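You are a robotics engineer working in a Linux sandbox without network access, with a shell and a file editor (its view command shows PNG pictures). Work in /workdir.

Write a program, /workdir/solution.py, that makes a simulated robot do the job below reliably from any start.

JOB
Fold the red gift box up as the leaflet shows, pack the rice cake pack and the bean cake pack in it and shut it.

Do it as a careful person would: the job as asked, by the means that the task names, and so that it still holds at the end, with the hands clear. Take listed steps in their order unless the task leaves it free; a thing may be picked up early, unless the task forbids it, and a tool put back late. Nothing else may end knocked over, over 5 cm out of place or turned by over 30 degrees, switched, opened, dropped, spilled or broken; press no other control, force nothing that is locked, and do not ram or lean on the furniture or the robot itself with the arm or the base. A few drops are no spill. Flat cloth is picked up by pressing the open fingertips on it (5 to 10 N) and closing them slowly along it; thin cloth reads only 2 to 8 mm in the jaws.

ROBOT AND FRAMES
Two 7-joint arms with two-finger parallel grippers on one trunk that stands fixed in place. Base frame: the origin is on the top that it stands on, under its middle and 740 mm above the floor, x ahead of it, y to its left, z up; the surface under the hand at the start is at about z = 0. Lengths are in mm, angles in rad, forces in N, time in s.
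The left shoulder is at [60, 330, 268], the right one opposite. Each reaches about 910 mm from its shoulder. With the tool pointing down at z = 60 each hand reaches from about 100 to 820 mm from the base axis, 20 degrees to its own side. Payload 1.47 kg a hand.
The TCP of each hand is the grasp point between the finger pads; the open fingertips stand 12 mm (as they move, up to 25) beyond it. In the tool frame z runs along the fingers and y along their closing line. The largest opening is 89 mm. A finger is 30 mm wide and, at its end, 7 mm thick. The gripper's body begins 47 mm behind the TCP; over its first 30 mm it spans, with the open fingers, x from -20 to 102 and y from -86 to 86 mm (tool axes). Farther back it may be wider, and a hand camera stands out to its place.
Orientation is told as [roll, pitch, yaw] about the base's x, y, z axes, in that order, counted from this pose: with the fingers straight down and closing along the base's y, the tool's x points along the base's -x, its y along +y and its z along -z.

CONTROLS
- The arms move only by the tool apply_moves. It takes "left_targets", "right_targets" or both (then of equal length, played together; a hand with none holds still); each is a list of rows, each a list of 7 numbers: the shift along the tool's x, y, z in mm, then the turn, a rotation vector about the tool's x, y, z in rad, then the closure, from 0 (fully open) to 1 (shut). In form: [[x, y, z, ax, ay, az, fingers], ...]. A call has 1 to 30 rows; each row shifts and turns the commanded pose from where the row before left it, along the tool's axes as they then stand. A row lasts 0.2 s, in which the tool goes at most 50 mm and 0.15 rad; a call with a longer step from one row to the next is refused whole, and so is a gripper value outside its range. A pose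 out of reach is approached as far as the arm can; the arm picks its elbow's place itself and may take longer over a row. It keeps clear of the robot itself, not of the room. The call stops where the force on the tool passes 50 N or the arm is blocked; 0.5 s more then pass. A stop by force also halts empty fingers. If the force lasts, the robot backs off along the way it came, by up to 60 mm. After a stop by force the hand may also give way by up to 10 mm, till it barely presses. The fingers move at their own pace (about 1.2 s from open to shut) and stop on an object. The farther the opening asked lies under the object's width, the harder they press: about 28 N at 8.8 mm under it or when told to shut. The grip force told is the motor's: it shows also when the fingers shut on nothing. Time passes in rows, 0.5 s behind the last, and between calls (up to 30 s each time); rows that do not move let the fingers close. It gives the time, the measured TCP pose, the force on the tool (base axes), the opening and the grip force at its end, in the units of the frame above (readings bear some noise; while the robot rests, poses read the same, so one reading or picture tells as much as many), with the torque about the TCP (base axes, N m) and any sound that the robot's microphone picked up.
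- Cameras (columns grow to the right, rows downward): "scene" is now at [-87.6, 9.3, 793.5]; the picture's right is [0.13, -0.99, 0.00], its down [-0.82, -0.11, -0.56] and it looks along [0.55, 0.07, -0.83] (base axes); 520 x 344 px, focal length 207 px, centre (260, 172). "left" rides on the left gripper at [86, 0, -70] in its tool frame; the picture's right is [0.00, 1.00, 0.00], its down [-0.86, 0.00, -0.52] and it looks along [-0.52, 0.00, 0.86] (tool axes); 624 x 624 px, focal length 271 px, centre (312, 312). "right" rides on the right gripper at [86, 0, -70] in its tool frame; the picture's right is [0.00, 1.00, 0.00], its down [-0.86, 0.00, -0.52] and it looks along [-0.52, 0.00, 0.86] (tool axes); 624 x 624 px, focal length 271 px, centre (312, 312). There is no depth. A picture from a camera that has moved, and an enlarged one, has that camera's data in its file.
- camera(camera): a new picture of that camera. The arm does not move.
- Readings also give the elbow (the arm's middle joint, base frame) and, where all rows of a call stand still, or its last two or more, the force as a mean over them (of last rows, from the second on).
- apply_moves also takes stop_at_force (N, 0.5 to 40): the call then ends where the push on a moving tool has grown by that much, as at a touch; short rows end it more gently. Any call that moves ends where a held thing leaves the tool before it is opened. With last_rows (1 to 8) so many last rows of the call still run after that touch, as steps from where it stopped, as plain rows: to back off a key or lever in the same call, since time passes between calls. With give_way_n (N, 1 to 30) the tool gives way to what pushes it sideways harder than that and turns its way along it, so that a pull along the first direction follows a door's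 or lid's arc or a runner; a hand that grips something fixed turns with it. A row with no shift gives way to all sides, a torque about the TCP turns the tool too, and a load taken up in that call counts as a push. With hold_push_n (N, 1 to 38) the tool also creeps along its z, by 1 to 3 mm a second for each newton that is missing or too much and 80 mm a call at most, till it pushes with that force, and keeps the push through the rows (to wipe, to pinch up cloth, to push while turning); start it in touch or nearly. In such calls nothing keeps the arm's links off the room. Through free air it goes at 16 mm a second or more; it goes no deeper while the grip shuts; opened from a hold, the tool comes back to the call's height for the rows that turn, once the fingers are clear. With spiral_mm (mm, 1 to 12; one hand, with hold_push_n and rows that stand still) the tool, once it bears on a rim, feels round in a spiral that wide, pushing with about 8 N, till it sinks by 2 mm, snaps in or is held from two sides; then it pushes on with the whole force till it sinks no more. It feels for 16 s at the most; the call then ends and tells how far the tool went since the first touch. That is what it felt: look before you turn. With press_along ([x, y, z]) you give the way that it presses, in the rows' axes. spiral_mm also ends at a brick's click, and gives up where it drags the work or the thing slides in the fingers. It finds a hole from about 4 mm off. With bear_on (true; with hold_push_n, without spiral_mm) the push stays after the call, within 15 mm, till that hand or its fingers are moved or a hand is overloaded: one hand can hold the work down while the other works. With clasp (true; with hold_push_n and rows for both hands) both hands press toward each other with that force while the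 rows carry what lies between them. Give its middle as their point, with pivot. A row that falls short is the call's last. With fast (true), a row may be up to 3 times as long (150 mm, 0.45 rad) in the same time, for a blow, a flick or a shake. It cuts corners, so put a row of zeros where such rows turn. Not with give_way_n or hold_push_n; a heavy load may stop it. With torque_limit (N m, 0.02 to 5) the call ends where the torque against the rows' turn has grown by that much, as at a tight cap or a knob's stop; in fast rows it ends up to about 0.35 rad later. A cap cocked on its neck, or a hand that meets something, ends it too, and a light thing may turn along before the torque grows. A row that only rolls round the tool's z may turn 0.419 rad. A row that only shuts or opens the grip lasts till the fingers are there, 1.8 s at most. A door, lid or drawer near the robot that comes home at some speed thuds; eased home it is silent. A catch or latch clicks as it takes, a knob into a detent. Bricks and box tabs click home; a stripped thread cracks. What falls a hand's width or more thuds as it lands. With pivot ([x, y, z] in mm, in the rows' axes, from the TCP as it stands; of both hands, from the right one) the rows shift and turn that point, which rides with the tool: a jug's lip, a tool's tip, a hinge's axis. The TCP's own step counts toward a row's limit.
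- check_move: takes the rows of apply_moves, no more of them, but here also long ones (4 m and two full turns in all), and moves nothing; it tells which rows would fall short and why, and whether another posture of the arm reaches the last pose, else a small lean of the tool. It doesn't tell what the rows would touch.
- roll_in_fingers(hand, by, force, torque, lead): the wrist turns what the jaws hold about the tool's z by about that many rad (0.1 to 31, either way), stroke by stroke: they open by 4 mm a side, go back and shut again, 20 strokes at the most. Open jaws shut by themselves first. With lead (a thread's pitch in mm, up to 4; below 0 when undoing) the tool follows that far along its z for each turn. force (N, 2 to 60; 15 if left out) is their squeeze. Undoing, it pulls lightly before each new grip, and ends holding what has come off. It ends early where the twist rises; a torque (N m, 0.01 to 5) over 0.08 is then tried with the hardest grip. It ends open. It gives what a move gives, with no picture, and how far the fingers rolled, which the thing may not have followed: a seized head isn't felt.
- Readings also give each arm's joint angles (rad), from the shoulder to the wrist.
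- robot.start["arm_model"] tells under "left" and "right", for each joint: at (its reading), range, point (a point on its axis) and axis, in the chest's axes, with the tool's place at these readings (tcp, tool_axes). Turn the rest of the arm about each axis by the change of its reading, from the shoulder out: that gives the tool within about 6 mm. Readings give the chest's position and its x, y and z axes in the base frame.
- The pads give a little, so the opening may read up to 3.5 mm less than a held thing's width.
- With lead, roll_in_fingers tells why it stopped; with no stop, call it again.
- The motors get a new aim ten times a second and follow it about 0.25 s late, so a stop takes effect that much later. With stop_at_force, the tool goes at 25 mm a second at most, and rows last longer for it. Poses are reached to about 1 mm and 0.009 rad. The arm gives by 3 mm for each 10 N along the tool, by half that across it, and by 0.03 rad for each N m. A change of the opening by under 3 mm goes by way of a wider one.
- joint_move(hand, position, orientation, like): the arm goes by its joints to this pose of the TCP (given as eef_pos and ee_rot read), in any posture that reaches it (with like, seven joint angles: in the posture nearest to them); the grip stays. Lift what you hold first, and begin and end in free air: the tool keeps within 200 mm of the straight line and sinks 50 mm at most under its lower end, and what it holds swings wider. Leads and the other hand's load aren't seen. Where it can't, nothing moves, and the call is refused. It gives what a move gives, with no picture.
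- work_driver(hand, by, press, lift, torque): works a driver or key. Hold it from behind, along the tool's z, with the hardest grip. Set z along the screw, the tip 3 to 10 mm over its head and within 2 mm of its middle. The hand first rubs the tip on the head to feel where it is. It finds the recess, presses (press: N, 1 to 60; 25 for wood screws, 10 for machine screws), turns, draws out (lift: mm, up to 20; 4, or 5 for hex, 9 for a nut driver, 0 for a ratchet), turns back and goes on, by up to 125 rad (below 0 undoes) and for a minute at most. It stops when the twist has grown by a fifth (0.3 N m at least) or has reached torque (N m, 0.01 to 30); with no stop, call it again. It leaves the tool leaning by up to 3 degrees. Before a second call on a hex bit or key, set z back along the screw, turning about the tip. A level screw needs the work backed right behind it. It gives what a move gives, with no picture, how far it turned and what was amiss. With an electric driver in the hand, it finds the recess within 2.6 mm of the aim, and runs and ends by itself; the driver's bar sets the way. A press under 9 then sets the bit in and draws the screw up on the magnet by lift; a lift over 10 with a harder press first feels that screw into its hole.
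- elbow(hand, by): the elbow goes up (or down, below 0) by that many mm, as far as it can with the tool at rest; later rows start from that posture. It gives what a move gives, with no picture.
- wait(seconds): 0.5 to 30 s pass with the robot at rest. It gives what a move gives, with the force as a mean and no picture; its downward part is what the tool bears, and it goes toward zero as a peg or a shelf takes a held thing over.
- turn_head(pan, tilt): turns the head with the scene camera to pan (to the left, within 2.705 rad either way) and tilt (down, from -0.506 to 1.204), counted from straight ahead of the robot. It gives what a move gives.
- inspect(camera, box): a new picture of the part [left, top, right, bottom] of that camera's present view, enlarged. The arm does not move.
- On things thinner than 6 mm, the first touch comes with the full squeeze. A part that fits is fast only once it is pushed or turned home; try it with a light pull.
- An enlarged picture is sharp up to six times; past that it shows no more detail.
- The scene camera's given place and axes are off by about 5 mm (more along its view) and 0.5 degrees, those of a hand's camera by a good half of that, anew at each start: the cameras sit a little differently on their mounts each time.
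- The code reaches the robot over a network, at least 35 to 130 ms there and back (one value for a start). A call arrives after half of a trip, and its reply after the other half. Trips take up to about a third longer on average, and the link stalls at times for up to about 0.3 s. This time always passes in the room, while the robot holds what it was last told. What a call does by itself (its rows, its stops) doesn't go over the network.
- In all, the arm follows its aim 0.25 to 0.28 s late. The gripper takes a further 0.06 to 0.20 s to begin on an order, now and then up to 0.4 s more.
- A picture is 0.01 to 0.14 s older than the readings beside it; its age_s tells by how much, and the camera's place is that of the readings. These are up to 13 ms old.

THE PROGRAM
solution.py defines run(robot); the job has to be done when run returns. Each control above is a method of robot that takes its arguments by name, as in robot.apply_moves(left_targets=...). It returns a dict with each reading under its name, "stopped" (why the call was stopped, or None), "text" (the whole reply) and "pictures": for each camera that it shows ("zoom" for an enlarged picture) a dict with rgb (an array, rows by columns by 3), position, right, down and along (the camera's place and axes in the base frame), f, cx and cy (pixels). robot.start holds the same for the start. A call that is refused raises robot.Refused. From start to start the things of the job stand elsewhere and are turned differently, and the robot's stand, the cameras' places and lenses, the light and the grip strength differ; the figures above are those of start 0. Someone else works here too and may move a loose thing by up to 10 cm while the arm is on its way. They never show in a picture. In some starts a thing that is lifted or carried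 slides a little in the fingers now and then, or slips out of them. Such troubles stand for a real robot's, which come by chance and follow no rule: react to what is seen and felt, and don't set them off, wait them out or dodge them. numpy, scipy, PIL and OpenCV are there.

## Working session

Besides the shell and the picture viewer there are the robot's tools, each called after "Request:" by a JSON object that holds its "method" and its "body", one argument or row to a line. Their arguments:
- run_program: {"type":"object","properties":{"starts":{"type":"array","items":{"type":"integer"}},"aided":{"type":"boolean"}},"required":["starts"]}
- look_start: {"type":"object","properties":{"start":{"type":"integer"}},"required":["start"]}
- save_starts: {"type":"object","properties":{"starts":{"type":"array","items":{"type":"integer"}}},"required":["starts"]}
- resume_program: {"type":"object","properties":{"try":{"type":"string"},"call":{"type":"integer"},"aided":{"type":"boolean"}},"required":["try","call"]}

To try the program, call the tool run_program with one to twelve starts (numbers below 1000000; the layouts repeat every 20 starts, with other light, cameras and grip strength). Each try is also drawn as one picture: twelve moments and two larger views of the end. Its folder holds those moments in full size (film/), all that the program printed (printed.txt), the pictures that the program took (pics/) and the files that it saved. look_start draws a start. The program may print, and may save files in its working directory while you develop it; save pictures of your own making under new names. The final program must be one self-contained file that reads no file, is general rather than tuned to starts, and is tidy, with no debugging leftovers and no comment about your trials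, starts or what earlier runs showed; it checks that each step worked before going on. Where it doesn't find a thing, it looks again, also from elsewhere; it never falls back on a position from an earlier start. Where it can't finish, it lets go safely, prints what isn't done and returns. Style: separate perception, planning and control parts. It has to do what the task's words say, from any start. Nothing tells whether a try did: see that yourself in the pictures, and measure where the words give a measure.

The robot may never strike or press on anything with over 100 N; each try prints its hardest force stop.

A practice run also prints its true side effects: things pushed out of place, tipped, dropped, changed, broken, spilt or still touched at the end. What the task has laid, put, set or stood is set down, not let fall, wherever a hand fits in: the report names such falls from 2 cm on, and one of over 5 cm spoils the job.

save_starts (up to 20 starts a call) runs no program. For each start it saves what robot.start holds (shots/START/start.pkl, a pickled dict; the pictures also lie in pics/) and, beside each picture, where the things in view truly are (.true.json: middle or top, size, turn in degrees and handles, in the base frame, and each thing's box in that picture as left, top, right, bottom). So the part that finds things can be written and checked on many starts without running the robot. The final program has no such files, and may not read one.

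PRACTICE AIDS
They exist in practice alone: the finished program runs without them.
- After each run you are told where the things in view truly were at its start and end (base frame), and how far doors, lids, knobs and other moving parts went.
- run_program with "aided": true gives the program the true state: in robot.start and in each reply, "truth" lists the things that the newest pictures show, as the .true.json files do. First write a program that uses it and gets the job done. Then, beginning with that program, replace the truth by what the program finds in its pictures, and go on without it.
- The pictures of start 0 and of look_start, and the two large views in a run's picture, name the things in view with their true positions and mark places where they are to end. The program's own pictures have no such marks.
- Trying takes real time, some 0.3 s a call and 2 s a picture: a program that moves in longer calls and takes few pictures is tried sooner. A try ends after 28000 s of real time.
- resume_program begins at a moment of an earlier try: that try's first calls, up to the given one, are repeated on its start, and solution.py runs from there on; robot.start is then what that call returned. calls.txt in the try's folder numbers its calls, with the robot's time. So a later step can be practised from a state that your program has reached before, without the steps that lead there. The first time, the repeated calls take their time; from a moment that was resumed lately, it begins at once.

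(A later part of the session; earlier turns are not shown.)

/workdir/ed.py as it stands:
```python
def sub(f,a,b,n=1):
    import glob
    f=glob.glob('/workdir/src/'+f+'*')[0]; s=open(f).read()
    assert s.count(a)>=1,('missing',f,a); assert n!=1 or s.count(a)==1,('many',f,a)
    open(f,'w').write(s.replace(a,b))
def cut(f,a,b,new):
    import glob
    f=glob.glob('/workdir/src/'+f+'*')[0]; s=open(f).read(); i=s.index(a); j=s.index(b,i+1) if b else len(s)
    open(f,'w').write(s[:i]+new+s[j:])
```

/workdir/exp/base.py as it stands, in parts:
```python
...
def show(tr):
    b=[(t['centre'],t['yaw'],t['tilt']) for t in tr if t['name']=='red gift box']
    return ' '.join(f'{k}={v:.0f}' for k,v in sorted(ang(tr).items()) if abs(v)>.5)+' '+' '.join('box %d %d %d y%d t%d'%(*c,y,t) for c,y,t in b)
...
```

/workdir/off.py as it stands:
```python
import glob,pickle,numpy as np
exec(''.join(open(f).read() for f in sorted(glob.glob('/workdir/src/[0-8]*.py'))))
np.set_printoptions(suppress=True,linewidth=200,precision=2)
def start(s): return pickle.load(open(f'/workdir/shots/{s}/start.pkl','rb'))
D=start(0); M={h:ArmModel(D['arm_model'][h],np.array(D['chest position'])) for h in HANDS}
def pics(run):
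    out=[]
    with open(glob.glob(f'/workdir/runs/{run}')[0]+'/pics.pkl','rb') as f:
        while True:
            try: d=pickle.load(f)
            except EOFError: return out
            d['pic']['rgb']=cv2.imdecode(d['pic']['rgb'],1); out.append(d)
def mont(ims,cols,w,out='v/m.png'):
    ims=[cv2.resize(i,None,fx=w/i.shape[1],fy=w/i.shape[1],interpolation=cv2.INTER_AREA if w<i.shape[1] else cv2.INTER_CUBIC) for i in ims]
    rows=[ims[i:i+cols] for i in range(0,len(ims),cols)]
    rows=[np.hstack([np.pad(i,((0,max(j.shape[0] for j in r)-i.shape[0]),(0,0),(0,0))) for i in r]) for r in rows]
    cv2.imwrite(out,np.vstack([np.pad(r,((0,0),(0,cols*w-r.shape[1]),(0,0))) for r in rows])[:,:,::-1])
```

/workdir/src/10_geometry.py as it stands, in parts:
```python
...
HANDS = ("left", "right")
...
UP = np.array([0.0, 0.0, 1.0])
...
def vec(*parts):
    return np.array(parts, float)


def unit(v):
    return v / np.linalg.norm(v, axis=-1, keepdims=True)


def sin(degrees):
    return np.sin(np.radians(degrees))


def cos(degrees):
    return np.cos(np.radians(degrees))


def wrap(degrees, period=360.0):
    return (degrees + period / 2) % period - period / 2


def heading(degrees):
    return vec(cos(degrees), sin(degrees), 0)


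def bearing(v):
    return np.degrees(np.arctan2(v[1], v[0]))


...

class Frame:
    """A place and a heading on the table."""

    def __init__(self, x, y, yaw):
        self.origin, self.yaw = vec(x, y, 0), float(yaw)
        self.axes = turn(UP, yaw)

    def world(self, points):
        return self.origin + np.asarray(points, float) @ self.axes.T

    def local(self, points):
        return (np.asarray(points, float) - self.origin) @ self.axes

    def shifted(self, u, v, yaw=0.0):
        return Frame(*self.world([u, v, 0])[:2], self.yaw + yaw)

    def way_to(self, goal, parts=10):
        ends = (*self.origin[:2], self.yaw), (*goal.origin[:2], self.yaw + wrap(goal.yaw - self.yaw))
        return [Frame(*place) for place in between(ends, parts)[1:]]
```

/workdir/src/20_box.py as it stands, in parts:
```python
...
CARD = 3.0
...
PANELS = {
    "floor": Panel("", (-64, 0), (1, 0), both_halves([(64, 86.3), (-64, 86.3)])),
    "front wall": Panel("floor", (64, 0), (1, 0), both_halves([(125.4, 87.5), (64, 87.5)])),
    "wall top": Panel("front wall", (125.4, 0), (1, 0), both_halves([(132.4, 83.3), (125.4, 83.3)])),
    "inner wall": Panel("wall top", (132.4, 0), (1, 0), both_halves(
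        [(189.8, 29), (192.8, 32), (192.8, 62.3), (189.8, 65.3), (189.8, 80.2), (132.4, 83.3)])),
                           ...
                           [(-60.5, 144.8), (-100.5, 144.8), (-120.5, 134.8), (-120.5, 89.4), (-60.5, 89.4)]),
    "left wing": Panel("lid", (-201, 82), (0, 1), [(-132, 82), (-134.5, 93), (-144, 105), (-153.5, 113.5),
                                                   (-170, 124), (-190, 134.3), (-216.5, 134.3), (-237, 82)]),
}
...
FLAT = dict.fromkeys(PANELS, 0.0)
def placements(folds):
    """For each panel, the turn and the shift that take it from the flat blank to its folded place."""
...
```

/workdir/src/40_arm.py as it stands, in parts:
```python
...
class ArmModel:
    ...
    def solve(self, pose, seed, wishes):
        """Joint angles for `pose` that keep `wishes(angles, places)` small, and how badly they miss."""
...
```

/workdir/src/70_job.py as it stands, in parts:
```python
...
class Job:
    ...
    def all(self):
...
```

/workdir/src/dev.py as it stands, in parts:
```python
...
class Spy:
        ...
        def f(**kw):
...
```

View /workdir/v/m.png

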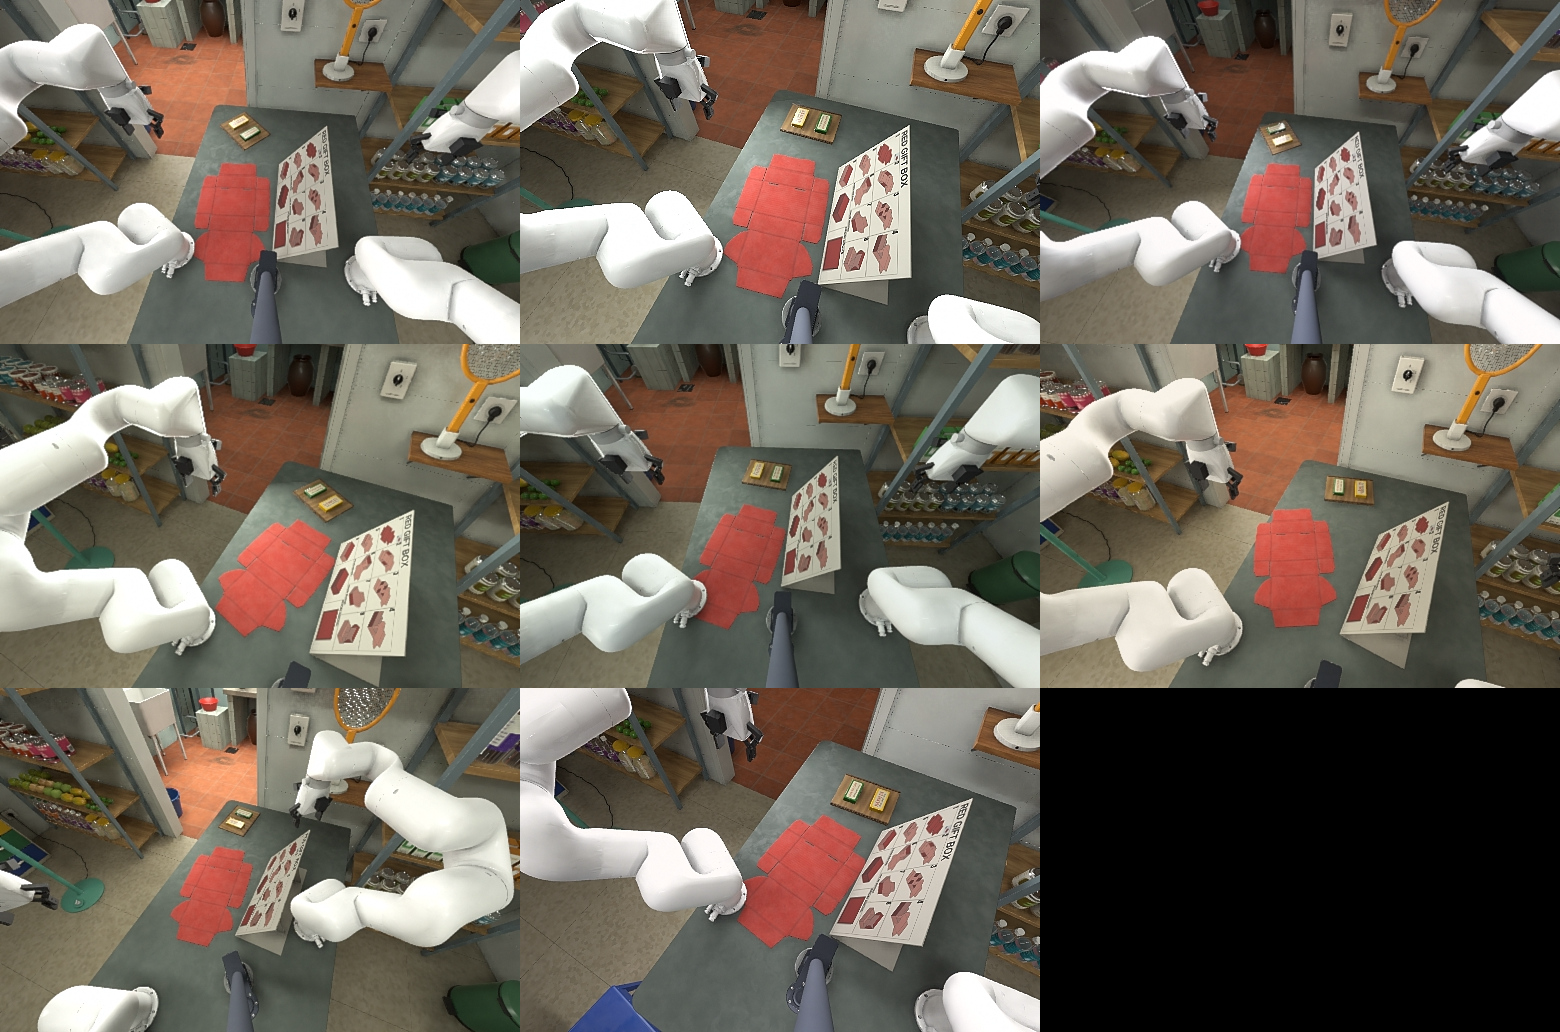

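```bash
cd /workdir && cat > src/30_pictures.py <<'EOF'
# ======================================================================================
# Perception: pictures
# ======================================================================================

class Picture:
    """A picture and its camera. `error` is that of the camera's mount: a shift and a turn in its own axes."""

    def __init__(self, camera, data, error):
        self.camera, self.rgb = camera, cv2.GaussianBlur(np.float32(data["rgb"]), (0, 0), 0.6)
        self.told = np.array(data["position"]), np.array([data["right"], data["down"], data["along"]]).T
        self.focal, self.centre = data["f"], vec(data["cx"], data["cy"]) - 0.5
        self.red = (self.rgb[..., 0] - self.rgb[..., 1]) / (self.rgb[..., 0] + self.rgb[..., 1] + 15)
        self.correct(error)

    def correct(self, error):
        place, axes = self.told
        self.eye, self.axes = place + axes @ error[:3], axes @ cv2.Rodrigues(np.radians(error[3:]))[0]

    def pixels(self, points):
        seen = (points - self.eye) @ self.axes
        return self.centre + self.focal * seen[..., :2] / np.maximum(seen[..., 2:], 0.01)

    def sample(self, image, points):
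        """The image's values where it shows this table of points; nan outside it."""
        pixels = np.float32(np.clip(self.pixels(points), -9, 9999))
        return cv2.remap(image, pixels, None, cv2.INTER_LINEAR, borderValue=(np.nan,) * 3)

    def across(self, points, along, outward):
        """The directions at right angles to these edges and to the view, on their outer side."""
        across = unit(np.cross(points - self.eye, along))
        return across * np.where(np.sum(across * outward, axis=1) < 0, -1, 1)[:, None]


def search(score, start, reach, swing, step):
    """The frame with the best score within `reach` and `swing` of `start`, and that score.

    score(place) gives one value for each frame, where place(points) puts points into all of them.
    step: the first grid's spacing, in mm and in degrees.
    """
    def scores(frames):
        c, s = cos(frames[:, 2:]), sin(frames[:, 2:])
        return score(lambda p: np.stack([frames[:, :1] + c * p[:, 0] - s * p[:, 1],
                                         frames[:, 1:2] + s * p[:, 0] + c * p[:, 1], 0 * c + p[:, 2]], axis=-1))

    def grid(counts):
        return np.stack(np.meshgrid(*[np.arange(-n, n + 1) for n in counts]), axis=-1).reshape(-1, 3)
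    spacing = vec(step[0], step[0], step[1])
    frames = vec(*start.origin[:2], start.yaw) + grid(np.round(vec(*np.broadcast_to(reach, 2), swing) / spacing)) * spacing
    for keep in (40, 20, 10, 5, 1):
        values = np.concatenate([scores(part) for part in np.array_split(frames, len(frames) // 2000 + 1)])
        best = frames[np.argsort(-values)[:keep]]
        spacing = spacing / 2
        frames = np.unique((best[:, None] + grid((1, 1, 1)) * spacing).reshape(-1, 3), axis=0)
    return Frame(*best[0]), values.max()


def contrast(picture, image, place, inner, outer):
    """By how much the image is higher at the inner points than at the outer ones."""
    return np.nan_to_num(picture.sample(image, place(inner)) - picture.sample(image, place(outer))).mean(axis=1)


def ramp(values, low, high):
    return np.clip((values - low) / (high - low), 0, 1)


EOF
cat > src/32_seebox.py <<'EOF'
# ======================================================================================
# Perception: the box
# ======================================================================================

class Blank:
    """A map of the flat blank's panels, and points along their borders."""

    def __init__(self):
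        self.map = np.full((1280, 2080), -1, np.int16)
        for number, panel in enumerate(PANELS.values()):
            cv2.fillPoly(self.map, [self.cells(panel.outline)], number)
        borders = [border(panel.outline, 6) for panel in PANELS.values()]
        self.panel = np.concatenate([np.full(len(points), number) for number, (points, _) in enumerate(borders)])
        self.points, self.outward = (np.concatenate(parts) for parts in zip(*borders))
        self.points += CARD / 2 * UP
        self.cut = self.panel_at(self.points + self.outward) < 0

    def cells(self, points):
        return np.int32(np.clip(np.round(4 * (points[:, :2] + (310, 160))), 0, (2079, 1279)))

    def panel_at(self, points):
        column, row = self.cells(points).T
        return self.map[row, column]


BLANK = Blank()


class Shape:
    """The box in the room, with its panels at these folds."""

    def __init__(self, box, folds):
        placed = placements(folds)
        self.axes = box.axes @ np.array([placed[name][0] for name in PANELS])
        self.origins = box.world([placed[name][1] for name in PANELS])
        self.points = self.origins[BLANK.panel] + np.einsum("nij,nj->ni", self.axes[BLANK.panel], BLANK.points)

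    def first_hit(self, eye, points):
        """At which share of the way from the eye to each border point another panel is met."""
        nearest = np.full(len(points), np.inf)
        for number, (axes, origin) in enumerate(zip(self.axes, self.origins)):
            start, ways = (eye - origin) @ axes, (points - eye) @ axes
            for face in (0, CARD):
                share = (face - start[2]) / (ways[:, 2] + 1e-9)
                met = (BLANK.panel_at(start + share[:, None] * ways) == number) & (BLANK.panel != number)
                nearest[met] = np.minimum(nearest, share)[met]
        return nearest


class Edges:
    """The borders of a shape that a picture should show: as the end of the red, or as a pale cut within it."""

    def __init__(self, picture, shape):
        points, axes = shape.points, shape.axes[BLANK.panel]
        outward, normal = np.einsum("nij,nj->ni", axes, BLANK.outward), axes[:, :, 2]
        across = picture.across(points, np.cross(outward, normal), outward)
        view = picture.eye - points
        face_end = CARD / 2 * np.sum(normal * across, axis=1) * np.sign(np.sum(normal * view, axis=1))
        within = np.isfinite(shape.first_hit(picture.eye, points + 4.5 * across))
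        pixels = picture.pixels(points)
        shown = ((shape.first_hit(picture.eye, points + 2.2 * np.where(BLANK.cut[:, None], 0, across)) > 1)
                 & (~within | BLANK.cut & (face_end < -0.8)) & np.all((pixels > 0) & (pixels < picture.red.shape[::-1]), axis=1))
        self.picture, self.shown = picture, np.flatnonzero(shown)
        self.points, self.across, self.within = points[shown], across[shown], within[shown]
        self.offset = np.where(within, 0, np.where(BLANK.cut, face_end, CARD / 2))[shown]
        self.length = np.linalg.norm(np.cross(unit(view), np.cross(outward, normal)), axis=1)[shown]

    def match(self, reach):
        """How far from each point, within `reach`, the picture shows its edge, and how clearly (0 to 1)."""
        shifts = np.arange(-reach - 4, reach + 4.1, 0.5)
        red = self.picture.sample(self.picture.red, self.points[:, None] + (self.offset[:, None] + shifts)[..., None] * self.across[:, None])
        step = (red[:, 4:-12] - red[:, 12:-4]) * ramp(red[:, 2:-14], 0.15, 0.3) / 0.3
        line = (np.minimum(red[:, :-16], red[:, 16:]) - red[:, 8:-8]) / 0.12
        clear = np.nan_to_num(np.where(self.within[:, None], line, step))
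        shifts = shifts[8:-8]
        peak = np.argmax(np.tanh(clear) * (1 - 0.5 * (shifts / reach) ** 2), axis=1)
        near = np.maximum(clear, 0) * (np.abs(shifts - shifts[peak][:, None]) < 2.6)
        top = np.maximum(near - 0.7 * near.max(axis=1, keepdims=True), 0) + 1e-9
        return top @ shifts / top.sum(axis=1), ramp(near.max(axis=1), 0.3, 0.8)


def agreement(pictures, box, folds, reach=2.0):
    """How many border points the pictures show where they should be, and how many they should show."""
    shape, found, due = Shape(box, folds), 0.0, 1e-9
    for edges in (Edges(picture, shape) for picture in pictures):
        if len(edges.points):
            shift, clear = edges.match(reach + 1)
            found, due = found + edges.length @ (clear * np.exp(-(shift / reach) ** 2)), due + edges.length.sum()
    return found, due


def fit_edges(pictures, apply, doubt, reaches):
    """Fits corrections to the pictures' edges. apply(corrections) gives the shape; doubt: their likely size."""
    values = np.zeros(len(doubt))
    for reach in reaches:
        shape, matches = apply(values * doubt), []
        for edges in (Edges(picture, shape) for picture in pictures):
            if len(edges.points):
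                shift, clear = edges.match(reach)
                seen = edges.picture.pixels(edges.points + shift[:, None] * edges.across)
                per_mm = edges.picture.pixels(edges.points + (shift[:, None] + 1) * edges.across) - seen
                scale = unit(per_mm) / np.hypot(0.7, 0.7 * np.linalg.norm(per_mm, axis=1))[:, None]
                matches.append((edges, seen, scale, clear * edges.length))
        if not matches:
            break

        def misses(trial):
            points = apply(trial * doubt).points
            return np.concatenate([np.sum((edges.picture.pixels(points[edges.shown]) - seen) * scale, axis=1)
                                   for edges, seen, scale, _ in matches])
        miss, trust = misses(values), np.concatenate([match[3] for match in matches])
        slopes = np.array([misses(values + 0.001 * change) - miss for change in np.eye(len(doubt))]).T / 0.001
        change = np.zeros(len(doubt))
        for width in np.geomspace(reach / 2, reach / 6, 8):
            weighted = slopes.T * trust / (1 + ((miss + slopes @ change) / width) ** 2)
            change = -np.linalg.solve(weighted @ slopes + np.eye(len(doubt)), weighted @ miss + values)
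        values = values + change
    return values * doubt


def fit_box(pictures, box, folds, loose, reaches=(12, 8, 5, 3, 3)):
    """The box's place and folds that suit the pictures. loose: by how much each fold may be off."""
    def state(values):
        return box.shifted(*values[:3]), {**folds, **{name: folds[name] + by for name, by in zip(loose, values[3:])}}
    return state(fit_edges(pictures, lambda values: Shape(*state(values)), vec(10, 10, 5, *loose.values()), reaches))


def fit_cameras(pictures, box, folds):
    """The errors of the cameras' mounts, and the box's place, from pictures of it from several sides."""
    def errors(values):
        return dict(zip(("scene", *HANDS), values[3:].reshape(3, 6)))

    def apply(values):
        for picture in pictures:
            picture.correct(errors(values)[picture.camera])
        return Shape(box.shifted(*values[:3]), folds)
    scene = vec(4, 4, 8, 0.4, 0.4, 0.4)
    values = fit_edges(pictures, apply, np.concatenate([(20, 20, 5), scene, 0.6 * scene, 0.6 * scene]), (20, 12, 8, 5, 3, 3))
    apply(values)
    return errors(values), box.shifted(*values[:3])


EOF
python3 - <<'EOF'
from ed import *
sub('10','''class Frame:''','''def border(corners, spacing):
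    """Points round a polygon on the table, about `spacing` apart, and the outward direction at each."""
    corners = np.c_[np.asarray(corners, float), np.zeros(len(corners))]
    sense = np.sign(np.cross(corners, np.roll(corners, -1, axis=0))[:, 2].sum())
    points, outward = [], []
    for a, b in zip(corners, np.roll(corners, -1, axis=0)):
        count = max(1, round(np.linalg.norm(b - a) / spacing))
        points += [a + (i + 0.5) / count * (b - a) for i in range(count)]
        outward += [sense * unit(np.cross(b - a, UP))] * count
    return np.array(points), np.array(outward)


def rectangle(half):
    return half[:2] * np.array([(1, 1), (-1, 1), (-1, -1), (1, -1)])


class Frame:''')
EOF
cat >> off.py <<'EOF'
TN={n:'red gift box '+(n.replace('left','#').replace('right','left').replace('#','right').replace('wing','lid wing').replace('flap','lid flap')) for n in PANELS if n!='floor'}
def true_box(T):
    b=T['red gift box']; f={n:T[t]['now'] if t in T else 0. for n,t in TN.items()}; f['floor']=float(b['tilt']); f['back wall']-=b['tilt']
    yaw=wrap(b['yaw']-90); c=np.array(b['centre'])+(64-64*cos(b['tilt']))*heading(yaw)
    return Frame(c[0],c[1],yaw),f
RUNS=['041_start0','041_start9','047_start1','047_start2','047_start4','047_start16','047_start6','047_start14']
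def draw(p,box,folds,z=2,crop=True):
    e=Edges(p,Shape(box,folds)); im=cv2.resize(np.uint8(p.rgb),None,fx=z,fy=z,interpolation=cv2.INTER_CUBIC)
    if not len(e.points): return im
    sh,cl=e.match(3); px=(p.pixels(e.points+e.offset[:,None]*e.across)+.5)*z-.5
    for q,s,c,w in zip(px,sh,cl,e.within): cv2.circle(im,tuple(np.int32(np.round(q))),1,((0,255,255) if w else (0,255,0)) if c>.5 and abs(s)<1.5 else (0,0,255),-1)
    if crop:
        a=np.maximum(px.min(0)-20,0).astype(int); b=(px.max(0)+20).astype(int); im=im[a[1]:b[1],a[0]:b[0]]
    return im
EOF
cat > t.py <<'EOF'
from off import *
import time
for r in RUNS:
    P=pics(r); print(r,[(d['cam'][0],d['stack'][-2] if len(d['stack'])>1 else '') for d in P[:9]][3:9:2])
    S=[d for d in P if 'survey' in d['stack']]
    ps=[Picture(d['cam'],d['pic'],np.zeros(6)) for d in [S[1]]+S[3:]]
    tb,tf=true_box(S[-1]['truth'])
    t=time.time(); E,b=fit_cameras(ps,tb.shifted(5,-5,2),FLAT)
    print('  d',tb.local(b.origin)[:2],'%.2f'%(b.yaw-tb.yaw),'%.1fs'%(time.time()-t),*[f'{k[0]}{v}' for k,v in E.items()])
    o=[]
    for p in ps:
        e=Edges(p,Shape(b,FLAT)); s,c=e.match(3); g=c>.5; o.append('%d/%d %.2f+-%.2f'%(g.sum(),len(g),np.median(s[g]),1.48*np.median(abs(s[g]-np.median(s[g])))))
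    print('  ',*o,sep=' | ')
EOF
python3 t.py
```

```text
041_start0 [('l', 'all'), ('l', 'all'), ('r', 'all')]
  d [ 0.86 -0.92] -0.31 0.2s s[-1.04  5.83 11.87 -0.08  0.24  0.18] l[-1.5   1.34  0.36  0.07  0.18 -0.01] r[-2.13  0.09 -2.95 -0.    0.03 -0.23]
   | 216/236 0.09+-0.32 | 222/253 0.14+-0.27 | 224/264 0.17+-0.47 | 213/250 -0.04+-0.29 | 218/272 0.09+-0.22 | 249/294 -0.00+-0.56
041_start9 [('l', 'all'), ('l', 'all'), ('r', 'all')]
  d [0.88 0.34] 0.46 0.2s s[ 1.75  5.22  6.09 -0.17  0.08  0.15] l[ 2.01 -0.3   6.61  0.15  0.03 -0.29] r[ 0.61 -1.46 -3.8  -0.04  0.13  0.12]
   | 206/222 0.07+-0.30 | 222/250 0.11+-0.26 | 229/260 0.18+-0.36 | 207/247 0.03+-0.57 | 230/273 0.15+-0.48 | 231/294 0.08+-0.52
047_start1 [('l', 'all'), ('l', 'all'), ('r', 'all')]
  d [1.2  0.55] 0.04 0.2s s[-1.63  3.57  9.85  0.11 -0.01 -0.36] l[ 3.55  0.37  8.34  0.44 -0.19  0.34] r[ 0.57  3.78 -3.58  0.07  0.3   0.13]
   | 223/242 0.09+-0.31 | 220/249 0.18+-0.24 | 218/258 0.11+-0.43 | 191/246 0.02+-0.19 | 220/272 0.06+-0.44 | 222/294 0.06+-0.34
047_start2 [('l', 'all'), ('l', 'all'), ('r', 'all')]
  d [ 1.45 -0.24] -0.05 0.2s s[-2.04  1.26  8.51  0.55  0.04 -0.2 ] l[ 0.29 -0.36 -2.83 -0.16 -0.17 -0.02] r[-3.13  2.22  1.82  0.27  0.1   0.17]
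   | 216/235 0.12+-0.38 | 227/255 0.15+-0.25 | 236/268 0.10+-0.51 | 224/250 0.12+-0.32 | 226/272 0.14+-0.62 | 225/294 0.19+-0.50
047_start4 [('l', 'all'), ('l', 'all'), ('r', 'all')]
  d [-0.14  0.73] 0.00 0.2s s[-3.79  2.08 17.25  0.04  0.07 -0.03] l[ 3.2  -0.75  2.85  0.16  0.12  0.11] r[-1.95  0.09  0.87 -0.21  0.11  0.08]
   | 202/226 0.08+-0.28 | 225/250 0.08+-0.29 | 208/265 0.04+-0.47 | 199/251 0.09+-0.41 | 168/272 0.28+-0.45 | 174/294 -0.03+-0.58
047_start16 [('l', 'all'), ('l', 'all'), ('r', 'all')]
  d [ 0.07 -0.39] -0.07 0.2s s[-3.6   5.41  5.32 -0.3  -0.23  0.45] l[ 1.79 -2.    3.37  0.16  0.28 -0.36] r[ 1.52  0.92 -1.47 -0.21  0.1  -0.08]
   | 215/232 0.10+-0.34 | 224/249 0.10+-0.22 | 228/267 0.09+-0.41 | 212/250 0.07+-0.23 | 214/272 0.13+-0.31 | 245/294 -0.04+-0.82
047_start6 [('l', 'all'), ('l', 'all')]
  d [1.3  0.92] 0.25 0.1s s[ 2.13  4.78 14.28 -0.05  0.24  0.17] l[-2.9   0.01  6.81  0.08 -0.01  0.21] r[0. 0. 0. 0. 0. 0.]
   | 230/236 0.05+-0.30 | 221/251 0.18+-0.19 | 228/258 0.18+-0.41 | 218/246 -0.02+-0.27
047_start14 [('l', 'all'), ('l', 'all')]
  d [ 0.12 -1.12] -0.36 0.1s s[-2.51  0.72 -0.9   0.14  0.77  0.08] l[-0.73 -1.38 -3.59  0.02  0.12 -0.15] r[0. 0. 0. 0. 0. 0.]
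   | 244/250 0.09+-0.36 | 225/254 0.19+-0.29 | 240/272 0.21+-0.50 | 227/252 -0.11+-0.24
```

```bash
cd /workdir && cat > t.py <<'EOF'
from off import *
import matplotlib; matplotlib.use('Agg'); import matplotlib.pyplot as plt
fig,ax=plt.subplots(3,6,figsize=(18,10))
for j,r in enumerate(['041_start9','047_start2','047_start16']):
    P=pics(r)
    S=[d for d in P if 'survey' in d['stack']]
    ps=[Picture(d['cam'],d['pic'],np.zeros(6)) for d in [S[1]]+S[3:]]
    tb,tf=true_box(S[-1]['truth'])
    E,b=fit_cameras(ps,tb.shifted(5,-5,2),FLAT)
    for a,p in zip(ax[j],ps):
        e=Edges(p,Shape(b,FLAT)); s,c=e.match(3); g=(c>.5)&(abs(s)<2.5); px=p.pixels(e.points); d=p.pixels(e.points+s[:,None]*e.across)-px
        a.imshow(np.uint8(p.rgb)); a.quiver(*px[g].T,*(30*d[g]).T,color='y',angles='xy',scale_units='xy',scale=1,width=.004); a.axis('off')
plt.tight_layout(pad=.1); plt.savefig('v/m.png',dpi=100)
EOF
python3 t.py
```

```text
Traceback (most recent call last):
  File "/workdir/t.py", line 2, in <module>
    import matplotlib; matplotlib.use('Agg'); import matplotlib.pyplot as plt
    ^^^^^^^^^^^^^^^^^
ModuleNotFoundError: No module named 'matplotlib'
```

View /workdir/v/m.png

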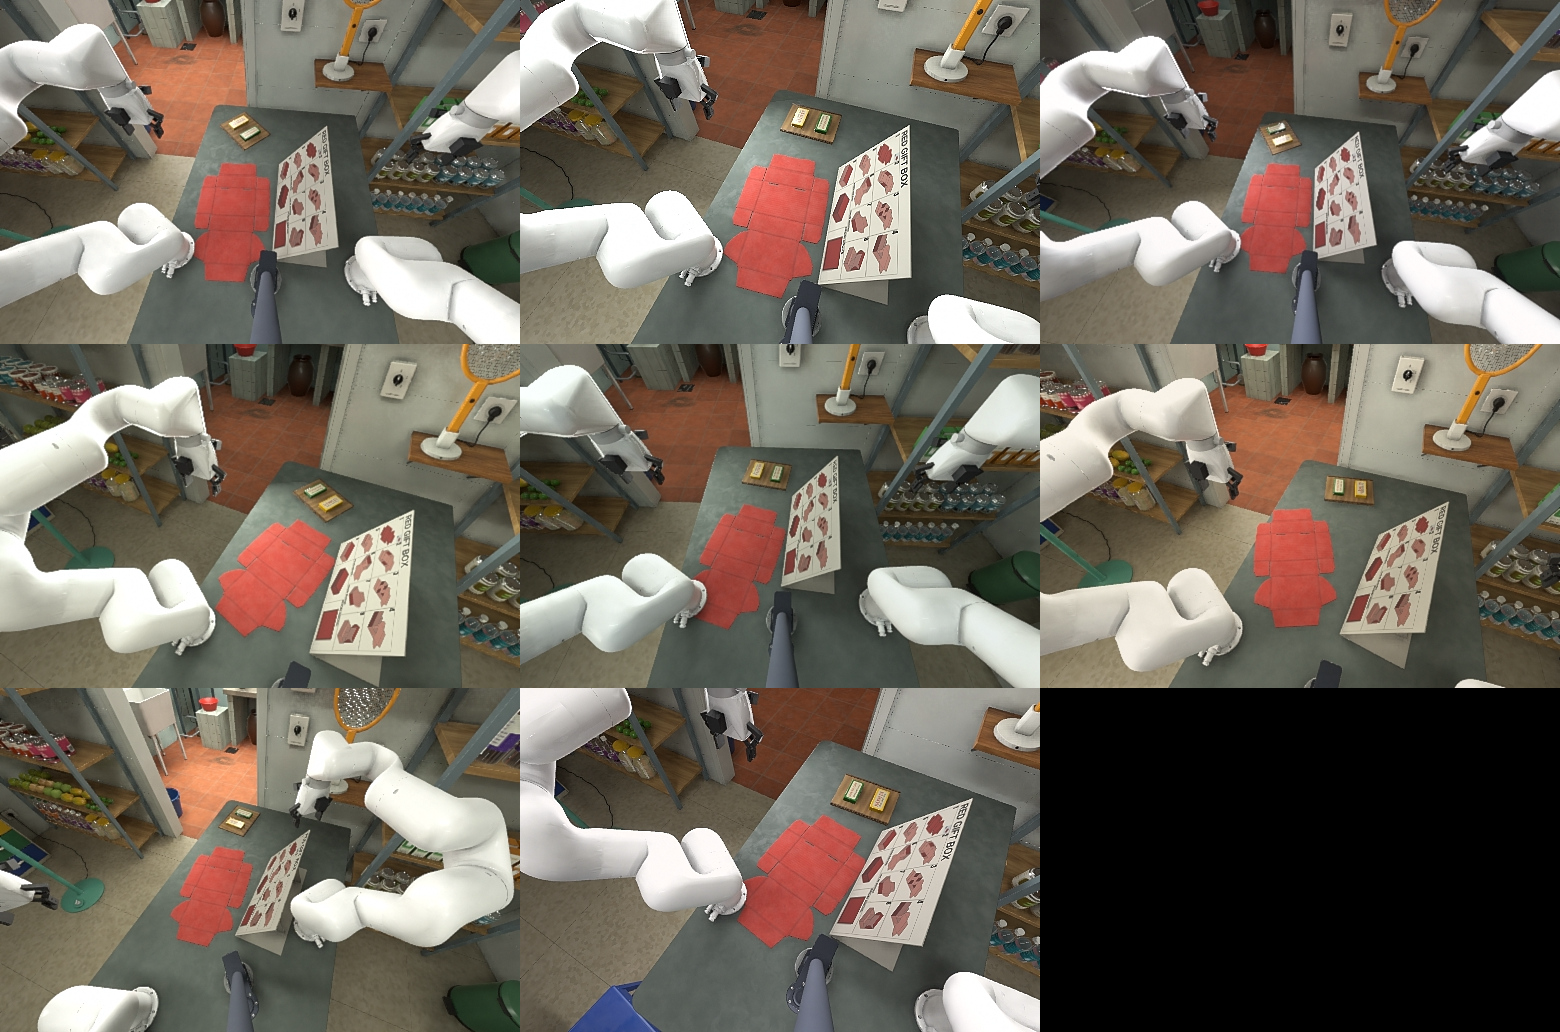

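```bash
cd /workdir && python3 - <<'EOF'
from ed import *
sub('30','''a shift and a turn in its own axes."""''','''a shift and a turn in its own axes,
    and those of its lens: the focal length's and the distortion."""''')
sub('30','''cv2.Rodrigues(np.radians(error[3:]))[0]
''','''cv2.Rodrigues(np.radians(error[3:6]))[0]
        self.lens = error[6:]
''')
sub('30','''        return self.centre + self.focal * seen[..., :2] / np.maximum(seen[..., 2:], 0.01)
''','''        flat = seen[..., :2] / np.maximum(seen[..., 2:], 0.01)
        off_axis = np.minimum(flat[..., :1] ** 2 + flat[..., 1:] ** 2, 4)
        return self.centre + self.focal * flat * (1 + self.lens[0] + self.lens[1] * off_axis)
''')
sub('32','reshape(3, 6)','reshape(3, -1)')
sub('32','vec(4, 4, 8, 0.4, 0.4, 0.4)','vec(4, 4, 8, 0.4, 0.4, 0.4, 0.02, 0.02)')
EOF
cat > t.py <<'EOF'
from off import *
import time,collections
R=collections.defaultdict(list)
for r in RUNS:
    P=pics(r)
    S=[d for d in P if 'survey' in d['stack']]
    ps=[Picture(d['cam'],d['pic'],np.zeros(8)) for d in [S[1]]+S[3:]]
    tb,tf=true_box(S[-1]['truth'])
    t=time.time(); E,b=fit_cameras(ps,tb.shifted(5,-5,2),FLAT)
    print(r,tb.local(b.origin)[:2],'%.2f'%(b.yaw-tb.yaw),*[f'{k[0]} z{v[2]:.1f} {v[6:]*100}' for k,v in E.items()])
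    o=[]
    for p in ps:
        e=Edges(p,Shape(b,FLAT)); s,c=e.match(3); g=c>.5; o.append('%.2f+-%.2f'%(np.median(s[g]),1.48*np.median(abs(s[g]-np.median(s[g])))))
        for i,x in zip(e.shown[g],s[g]): R[(list(PANELS)[BLANK.panel[i]],int(round(bearing(BLANK.outward[i]))))].append(x)
    print('  ',*o,sep=' | ')
print([(k,round(float(np.median(v)),1)) for k,v in R.items() if len(v)>50 and abs(np.median(v))>.3])
EOF
python3 t.py
```

```text
041_start0 [ 0.76 -0.93] -0.34 s z1.9 [ 1.32 -0.25] l z3.2 [-0.95 -0.4 ] r z-1.9 [-0.58  0.2 ]
   | 0.04+-0.30 | 0.13+-0.27 | 0.11+-0.38 | -0.08+-0.31 | 0.14+-0.23 | -0.01+-0.49
041_start9 [0.7  0.38] 0.40 s z2.1 [0.45 0.2 ] l z8.5 [-0.68 -0.22] r z-1.7 [-0.5 -0.4]
   | 0.07+-0.30 | 0.09+-0.25 | 0.22+-0.35 | 0.02+-0.60 | 0.13+-0.43 | 0.07+-0.71
047_start1 [1.07 0.51] 0.00 s z1.8 [ 1.05 -0.2 ] l z10.1 [-0.4  -0.47] r z-3.5 [ 0.33 -0.66]
   | 0.04+-0.27 | 0.14+-0.26 | 0.08+-0.30 | -0.01+-0.26 | -0.03+-0.55 | 0.11+-0.35
047_start2 [ 1.39 -0.25] -0.07 s z3.8 [0.39 1.18] l z0.4 [-1.04 -0.5 ] r z0.1 [ 1.16 -0.78]
   | 0.10+-0.37 | 0.11+-0.28 | 0.04+-0.35 | 0.09+-0.31 | 0.05+-0.51 | 0.18+-0.55
047_start4 [-0.03  0.75] -0.02 s z3.2 [1.7  0.53] l z5.1 [-1.05  0.03] r z1.7 [-0.18 -0.2 ]
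   | 0.07+-0.28 | 0.12+-0.27 | 0.11+-0.42 | -0.01+-0.27 | 0.24+-0.37 | -0.02+-0.60
047_start16 [-0.05 -0.42] -0.09 s z3.2 [0.19 0.88] l z5.4 [-0.7  -0.32] r z-0.4 [-0.86  0.55]
   | 0.10+-0.31 | 0.08+-0.24 | 0.10+-0.46 | 0.07+-0.27 | 0.18+-0.35 | -0.03+-0.53
047_start6 [1.22 0.91] 0.21 s z5.0 [1.01 0.71] l z9.1 [-0.71 -0.4 ] r z0.0 [0. 0.]
   | 0.03+-0.29 | 0.16+-0.19 | 0.13+-0.30 | -0.08+-0.24
047_start14 [ 0.05 -1.11] -0.42 s z-2.5 [ 0.41 -0.96] l z-0.7 [-0.98 -0.35] r z0.0 [0. 0.]
   | 0.06+-0.38 | 0.18+-0.27 | 0.15+-0.40 | -0.16+-0.27
[(('lid', 90), 0.7), (('lid', -90), 0.6), (('flap', 103), 0.3), (('left back ear', 180), 0.4), (('left wing', 13), 1.3), (('left wing', 38), 1.2), (('left wing', 48), 1.1), (('left wing', 58), 0.9), (('left wing', 63), 0.5), (('right back ear', 180), 0.4), (('right wing', -63), 0.6), (('right wing', -58), 0.9), (('right wing', -48), 1.1), (('right wing', -38), 1.4), (('right wing', -13), 1.4), (('back wall', 180), 0.5)]
```

```bash
cd /workdir && python3 - <<'EOF'
from ed import *
sub('30','''a shift and a turn in its own axes,
    and those of its lens: the focal length's and the distortion."""''','''a shift and a turn in its own axes."""''')
sub('30','''cv2.Rodrigues(np.radians(error[3:6]))[0]
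        self.lens = error[6:]
''','''cv2.Rodrigues(np.radians(error[3:]))[0]
''')
sub('30','''        flat = seen[..., :2] / np.maximum(seen[..., 2:], 0.01)
        off_axis = np.minimum(flat[..., :1] ** 2 + flat[..., 1:] ** 2, 4)
        return self.centre + self.focal * flat * (1 + self.lens[0] + self.lens[1] * off_axis)
''','''        return self.centre + self.focal * seen[..., :2] / np.maximum(seen[..., 2:], 0.01)
''')
sub('32','reshape(3, -1)','reshape(3, 6)')
sub('32','vec(4, 4, 8, 0.4, 0.4, 0.4, 0.02, 0.02)','vec(4, 4, 8, 0.4, 0.4, 0.4)')
sub('20','''[(-132, 82), (-134.5, 93), (-144, 105), (-153.5, 113.5),
                                                   (-170, 124), (-190, 134.3), (-216.5, 134.3), (-237, 82)]''','''[(-130, 82), (-133, 94), (-142.8, 106.2), (-152.8, 114.6),
                                                   (-169.5, 124.8), (-189.5, 134.3), (-216.3, 134.3), (-236.7, 82)]''')
EOF
sed -i 's/np.zeros(8)/np.zeros(6)/; s/ {v\[6:\]\*100}//; s/abs(np.median(v))>.3/abs(np.median(v))>.25/' t.py; python3 t.py | grep -v '^  '
cat > t2.py <<'EOF'
from off import *
import time,sys
def looks(r):
    P=pics(r); S=[d for d in P if 'survey' in d['stack']]
    ps=[Picture(d['cam'],d['pic'],np.zeros(6)) for d in [S[1]]+S[3:]]
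    E,b=fit_cameras(ps,true_box(S[-1]['truth'])[0],FLAT)
    L=[d for d in P if 'find_box' in d['stack']]
    for i in range(0,len(L)-2,3):
        yield L[i],[Picture(d['cam'],d['pic'],E[d['cam']]) for d in L[i:i+3]],*true_box(L[i+2]['truth'])
if __name__=='__main__':
  rng=np.random.default_rng(0)
  for r in sys.argv[1:]:
    for d,ps,tb,tf in looks(r):
        loose={n:(4 if abs(a)>5 else 1.5) for n,a in tf.items()}
        f0={n:a+rng.normal()*loose[n]*(abs(a)>5) for n,a in tf.items()}
        t=time.time(); b,f=fit_box(ps,tb.shifted(*rng.normal(size=3)*(3,3,1.5)),f0,loose); t=time.time()-t
        print(d['n'],d['stack'][-4][:8] if len(d['stack'])>4 else '',tb.local(b.origin)[:2].round(1),'%.1f'%(b.yaw-tb.yaw),' '.join('%d/%d'%agreement([p],b,f) for p in ps),' '.join(f'{n}:{tf[n]:.0f}>{f[n]:.0f}' for n in f if abs(f[n]-tf[n])>3))
    print(t)
EOF
python3 t2.py 047_start1
```

```text
041_start0 [ 0.75 -0.91] -0.32 s z13.0 l z0.4 r z-3.0
041_start9 [0.45 0.4 ] 0.46 s z7.1 l z6.6 r z-3.7
047_start1 [1.09 0.52] 0.02 s z10.7 l z8.4 r z-3.6
047_start2 [ 1.29 -0.26] -0.07 s z8.9 l z-2.8 r z1.8
047_start4 [-0.37  0.75] 0.02 s z17.7 l z2.8 r z0.9
047_start16 [-0.05 -0.39] -0.06 s z5.5 l z3.4 r z-1.5
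047_start6 [1.18 0.88] 0.29 s z14.6 l z6.8 r z0.0
047_start14 [ 0.   -1.11] -0.37 s z0.3 l z-3.6 r z0.0
[(('lid', 90), 0.6), (('lid', -90), 0.8), (('left wing', 159), -0.4), (('right wing', -159), -0.3)]
30 hold [1.3 0.6] 0.0 155/213 208/258 196/259 
43 crease [1.2 1.1] 0.1 134/213 141/204 77/139 
57 crease [1.2 0.7] 0.1 135/204 183/240 70/143 
65 slide_bo [0.2 0.1] -0.2 155/202 133/180 169/231 
73 slide_bo [-0.  -0.6] 0.0 155/205 115/182 140/174 
79 hold [ 0.2 -0.2] 0.1 156/206 218/280 157/231 
90 crease [0.4 0.1] 0.1 105/206 105/159 132/182 
108 crease [0.5 0.9] 0.1 110/250 92/164 158/229 
113 fold_ear [0.3 0.3] -0.1 144/251 90/162 93/233 
121 fold_ear [-0.   0.8] -0.0 94/259 81/155 115/203 
126 fold_ear [0.4 0.4] 0.1 92/198 91/164 58/116 right side:77>72
134 fold_ear [0.4 0.5] 0.1 77/254 96/159 81/135 right back ear:89>85
142 fold_ear [ 1.3 -0. ] -0.0 131/253 160/306 226/286 
154 fold_ear [1.8 1.2] 0.1 114/255 141/250 78/156 
162 fold_ear [1.3 1. ] 0.1 111/260 153/226 78/160 
167 fold_ear [1.3 1.1] 0.1 103/259 97/129 83/161 
175 fold_ear [0.3 0.9] 0.1 96/280 78/128 86/159 
184 take_sid [ 1.  -0.4] -0.2 109/280 176/308 97/189 
192 approach [ 1.3 -0. ] 0.2 92/269 129/155 40/137 
251 look [0.9 0.4] -0.0 147/247 186/225 106/128 right front ear:90>84
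258 slide_bo [-0.3  0.7] -0.0 176/250 89/183 123/237 wall top:89>97 inner wall:91>94 left back ear:90>94
266 slide_bo [0.7 0.7] 0.0 159/266 166/214 160/187 wall top:89>93 inner wall:91>86
276 hold [0.4 1. ] 0.1 98/272 221/260 157/190 wall top:89>84 left front ear:90>98 right front ear:90>94
290 approach [ 0.2 -0.4] -0.1 133/266 185/221 98/131 left front ear:90>95
303 look [0.2 0.4] -0.0 147/287 148/196 98/135 left front ear:90>84 right front ear:90>97
308 crease [-0.   0.4] -0.0 146/283 116/154 93/135 inner wall:92>95 left front ear:90>94 right front ear:90>83
320 crease [0.  0.3] -0.0 153/250 103/133 95/136 inner wall:92>82 left front ear:90>95 right side:90>78 right front ear:90>81
328 hold [-0.6 -0.3] 0.0 206/292 175/203 144/197 inner wall:92>97 right front ear:90>111
337 crease [ 0.7 -0.8] -0.1 54/274 92/118 107/178 front wall:90>94 right front ear:90>86
356 crease [-0.6  1.7] 0.1 109/309 95/116 80/142 inner wall:92>97 left front ear:90>95 right front ear:90>97
362 crease [-1.2  1.1] -0.2 103/297 85/117 106/159 inner wall:92>97
378 crease [-1.7  2.1] -0.2 179/319 84/121 116/166 inner wall:92>88
386 approach [0.5 0.5] -0.4 229/324 196/262 164/221 
392 look [-1.8  0.3] -0.5 209/313 142/203 164/305 inner wall:92>88 left front ear:90>85 left back ear:89>93 right front ear:90>93
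397 slide_bo [-0.2 -0.3] -0.6 214/311 141/249 146/300 left front ear:90>96 left back ear:89>94 right front ear:90>93
405 slide_bo [-2.5  1.2] -0.1 189/312 114/215 121/302 front wall:90>86 inner wall:92>97 left back ear:89>92
420 approach [-1.6  0.7] -0.2 160/314 81/170 157/302 wall top:88>93 left back ear:89>93 right back ear:88>92
427 look [-1.8  0.7] 0.0 162/312 105/185 165/305 wall top:88>92 inner wall:92>88 left front ear:90>85 left back ear:89>93 right back ear:88>91
442 approach [-1.6  0.6] -0.1 159/316 85/177 154/316 inner wall:92>97 left front ear:90>75 left back ear:89>92 right back ear:88>92
449 look [-1.8  0.7] 0.0 161/313 112/187 166/304 left back ear:89>93 right front ear:90>86 right back ear:88>91
458 hold [-1.9  0.8] 0.0 197/313 111/189 177/303 left front ear:90>93 left back ear:89>93
468 approach [-4.  -1.2] 0.0 49/316 97/178 103/213 front wall:90>86 wall top:88>78 inner wall:92>85
494 look [1.  0.9] 0.2 204/275 170/202 155/217 wall top:87>95 flap:94>99 left back ear:90>99 right back ear:89>86
0.10183262825012207
```

```bash
cd /workdir && cat > t.py <<'EOF'
from t2 import *
ims=[]
for d,ps,tb,tf in looks('047_start1'):
    if d['n'] in (175,378,405,468):
        print(d['n'],{k:v for k,v in tf.items() if v},d['truth']['red gift box']['centre'])
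        ims+=[draw(p,tb,tf,3) for p in ps]
mont(ims,3,560)
EOF
python3 t.py
```

```text
175 {'back wall': 0.1, 'lid': -0.1, 'left side': 77.6, 'left front ear': 89.6, 'left back ear': 90.3, 'right side': 78.0, 'right front ear': 87.9, 'right back ear': 88.9, 'right wing': 0.1} [305.0, 246.0, 2.0]
378 {'front wall': 89.5, 'wall top': 87.6, 'inner wall': 91.7, 'back wall': -0.5, 'flap': 49.2, 'left side': 89.6, 'left front ear': 89.6, 'left back ear': 88.8, 'left wing': 0.2, 'right side': 89.4, 'right front ear': 89.6, 'right back ear': 87.8, 'right wing': 93.6, 'floor': 40.0} [446.0, 241.0, 42.0]
405 {'front wall': 89.5, 'wall top': 87.6, 'inner wall': 91.7, 'back wall': 37.1, 'lid': 0.1, 'flap': 49.2, 'left side': 89.8, 'left front ear': 89.6, 'left back ear': 88.8, 'left wing': 0.2, 'right side': 89.3, 'right front ear': 89.6, 'right back ear': 87.7, 'right wing': 93.6} [410.0, 208.0, 2.0]
468 {'front wall': 89.7, 'wall top': 87.6, 'inner wall': 91.7, 'back wall': 37.1, 'flap': 49.1, 'left side': 89.8, 'left front ear': 89.6, 'left back ear': 88.8, 'left wing': 0.2, 'right side': 89.3, 'right front ear': 89.6, 'right back ear': 87.7, 'right wing': 93.5} [410.0, 208.0, 2.0]
```

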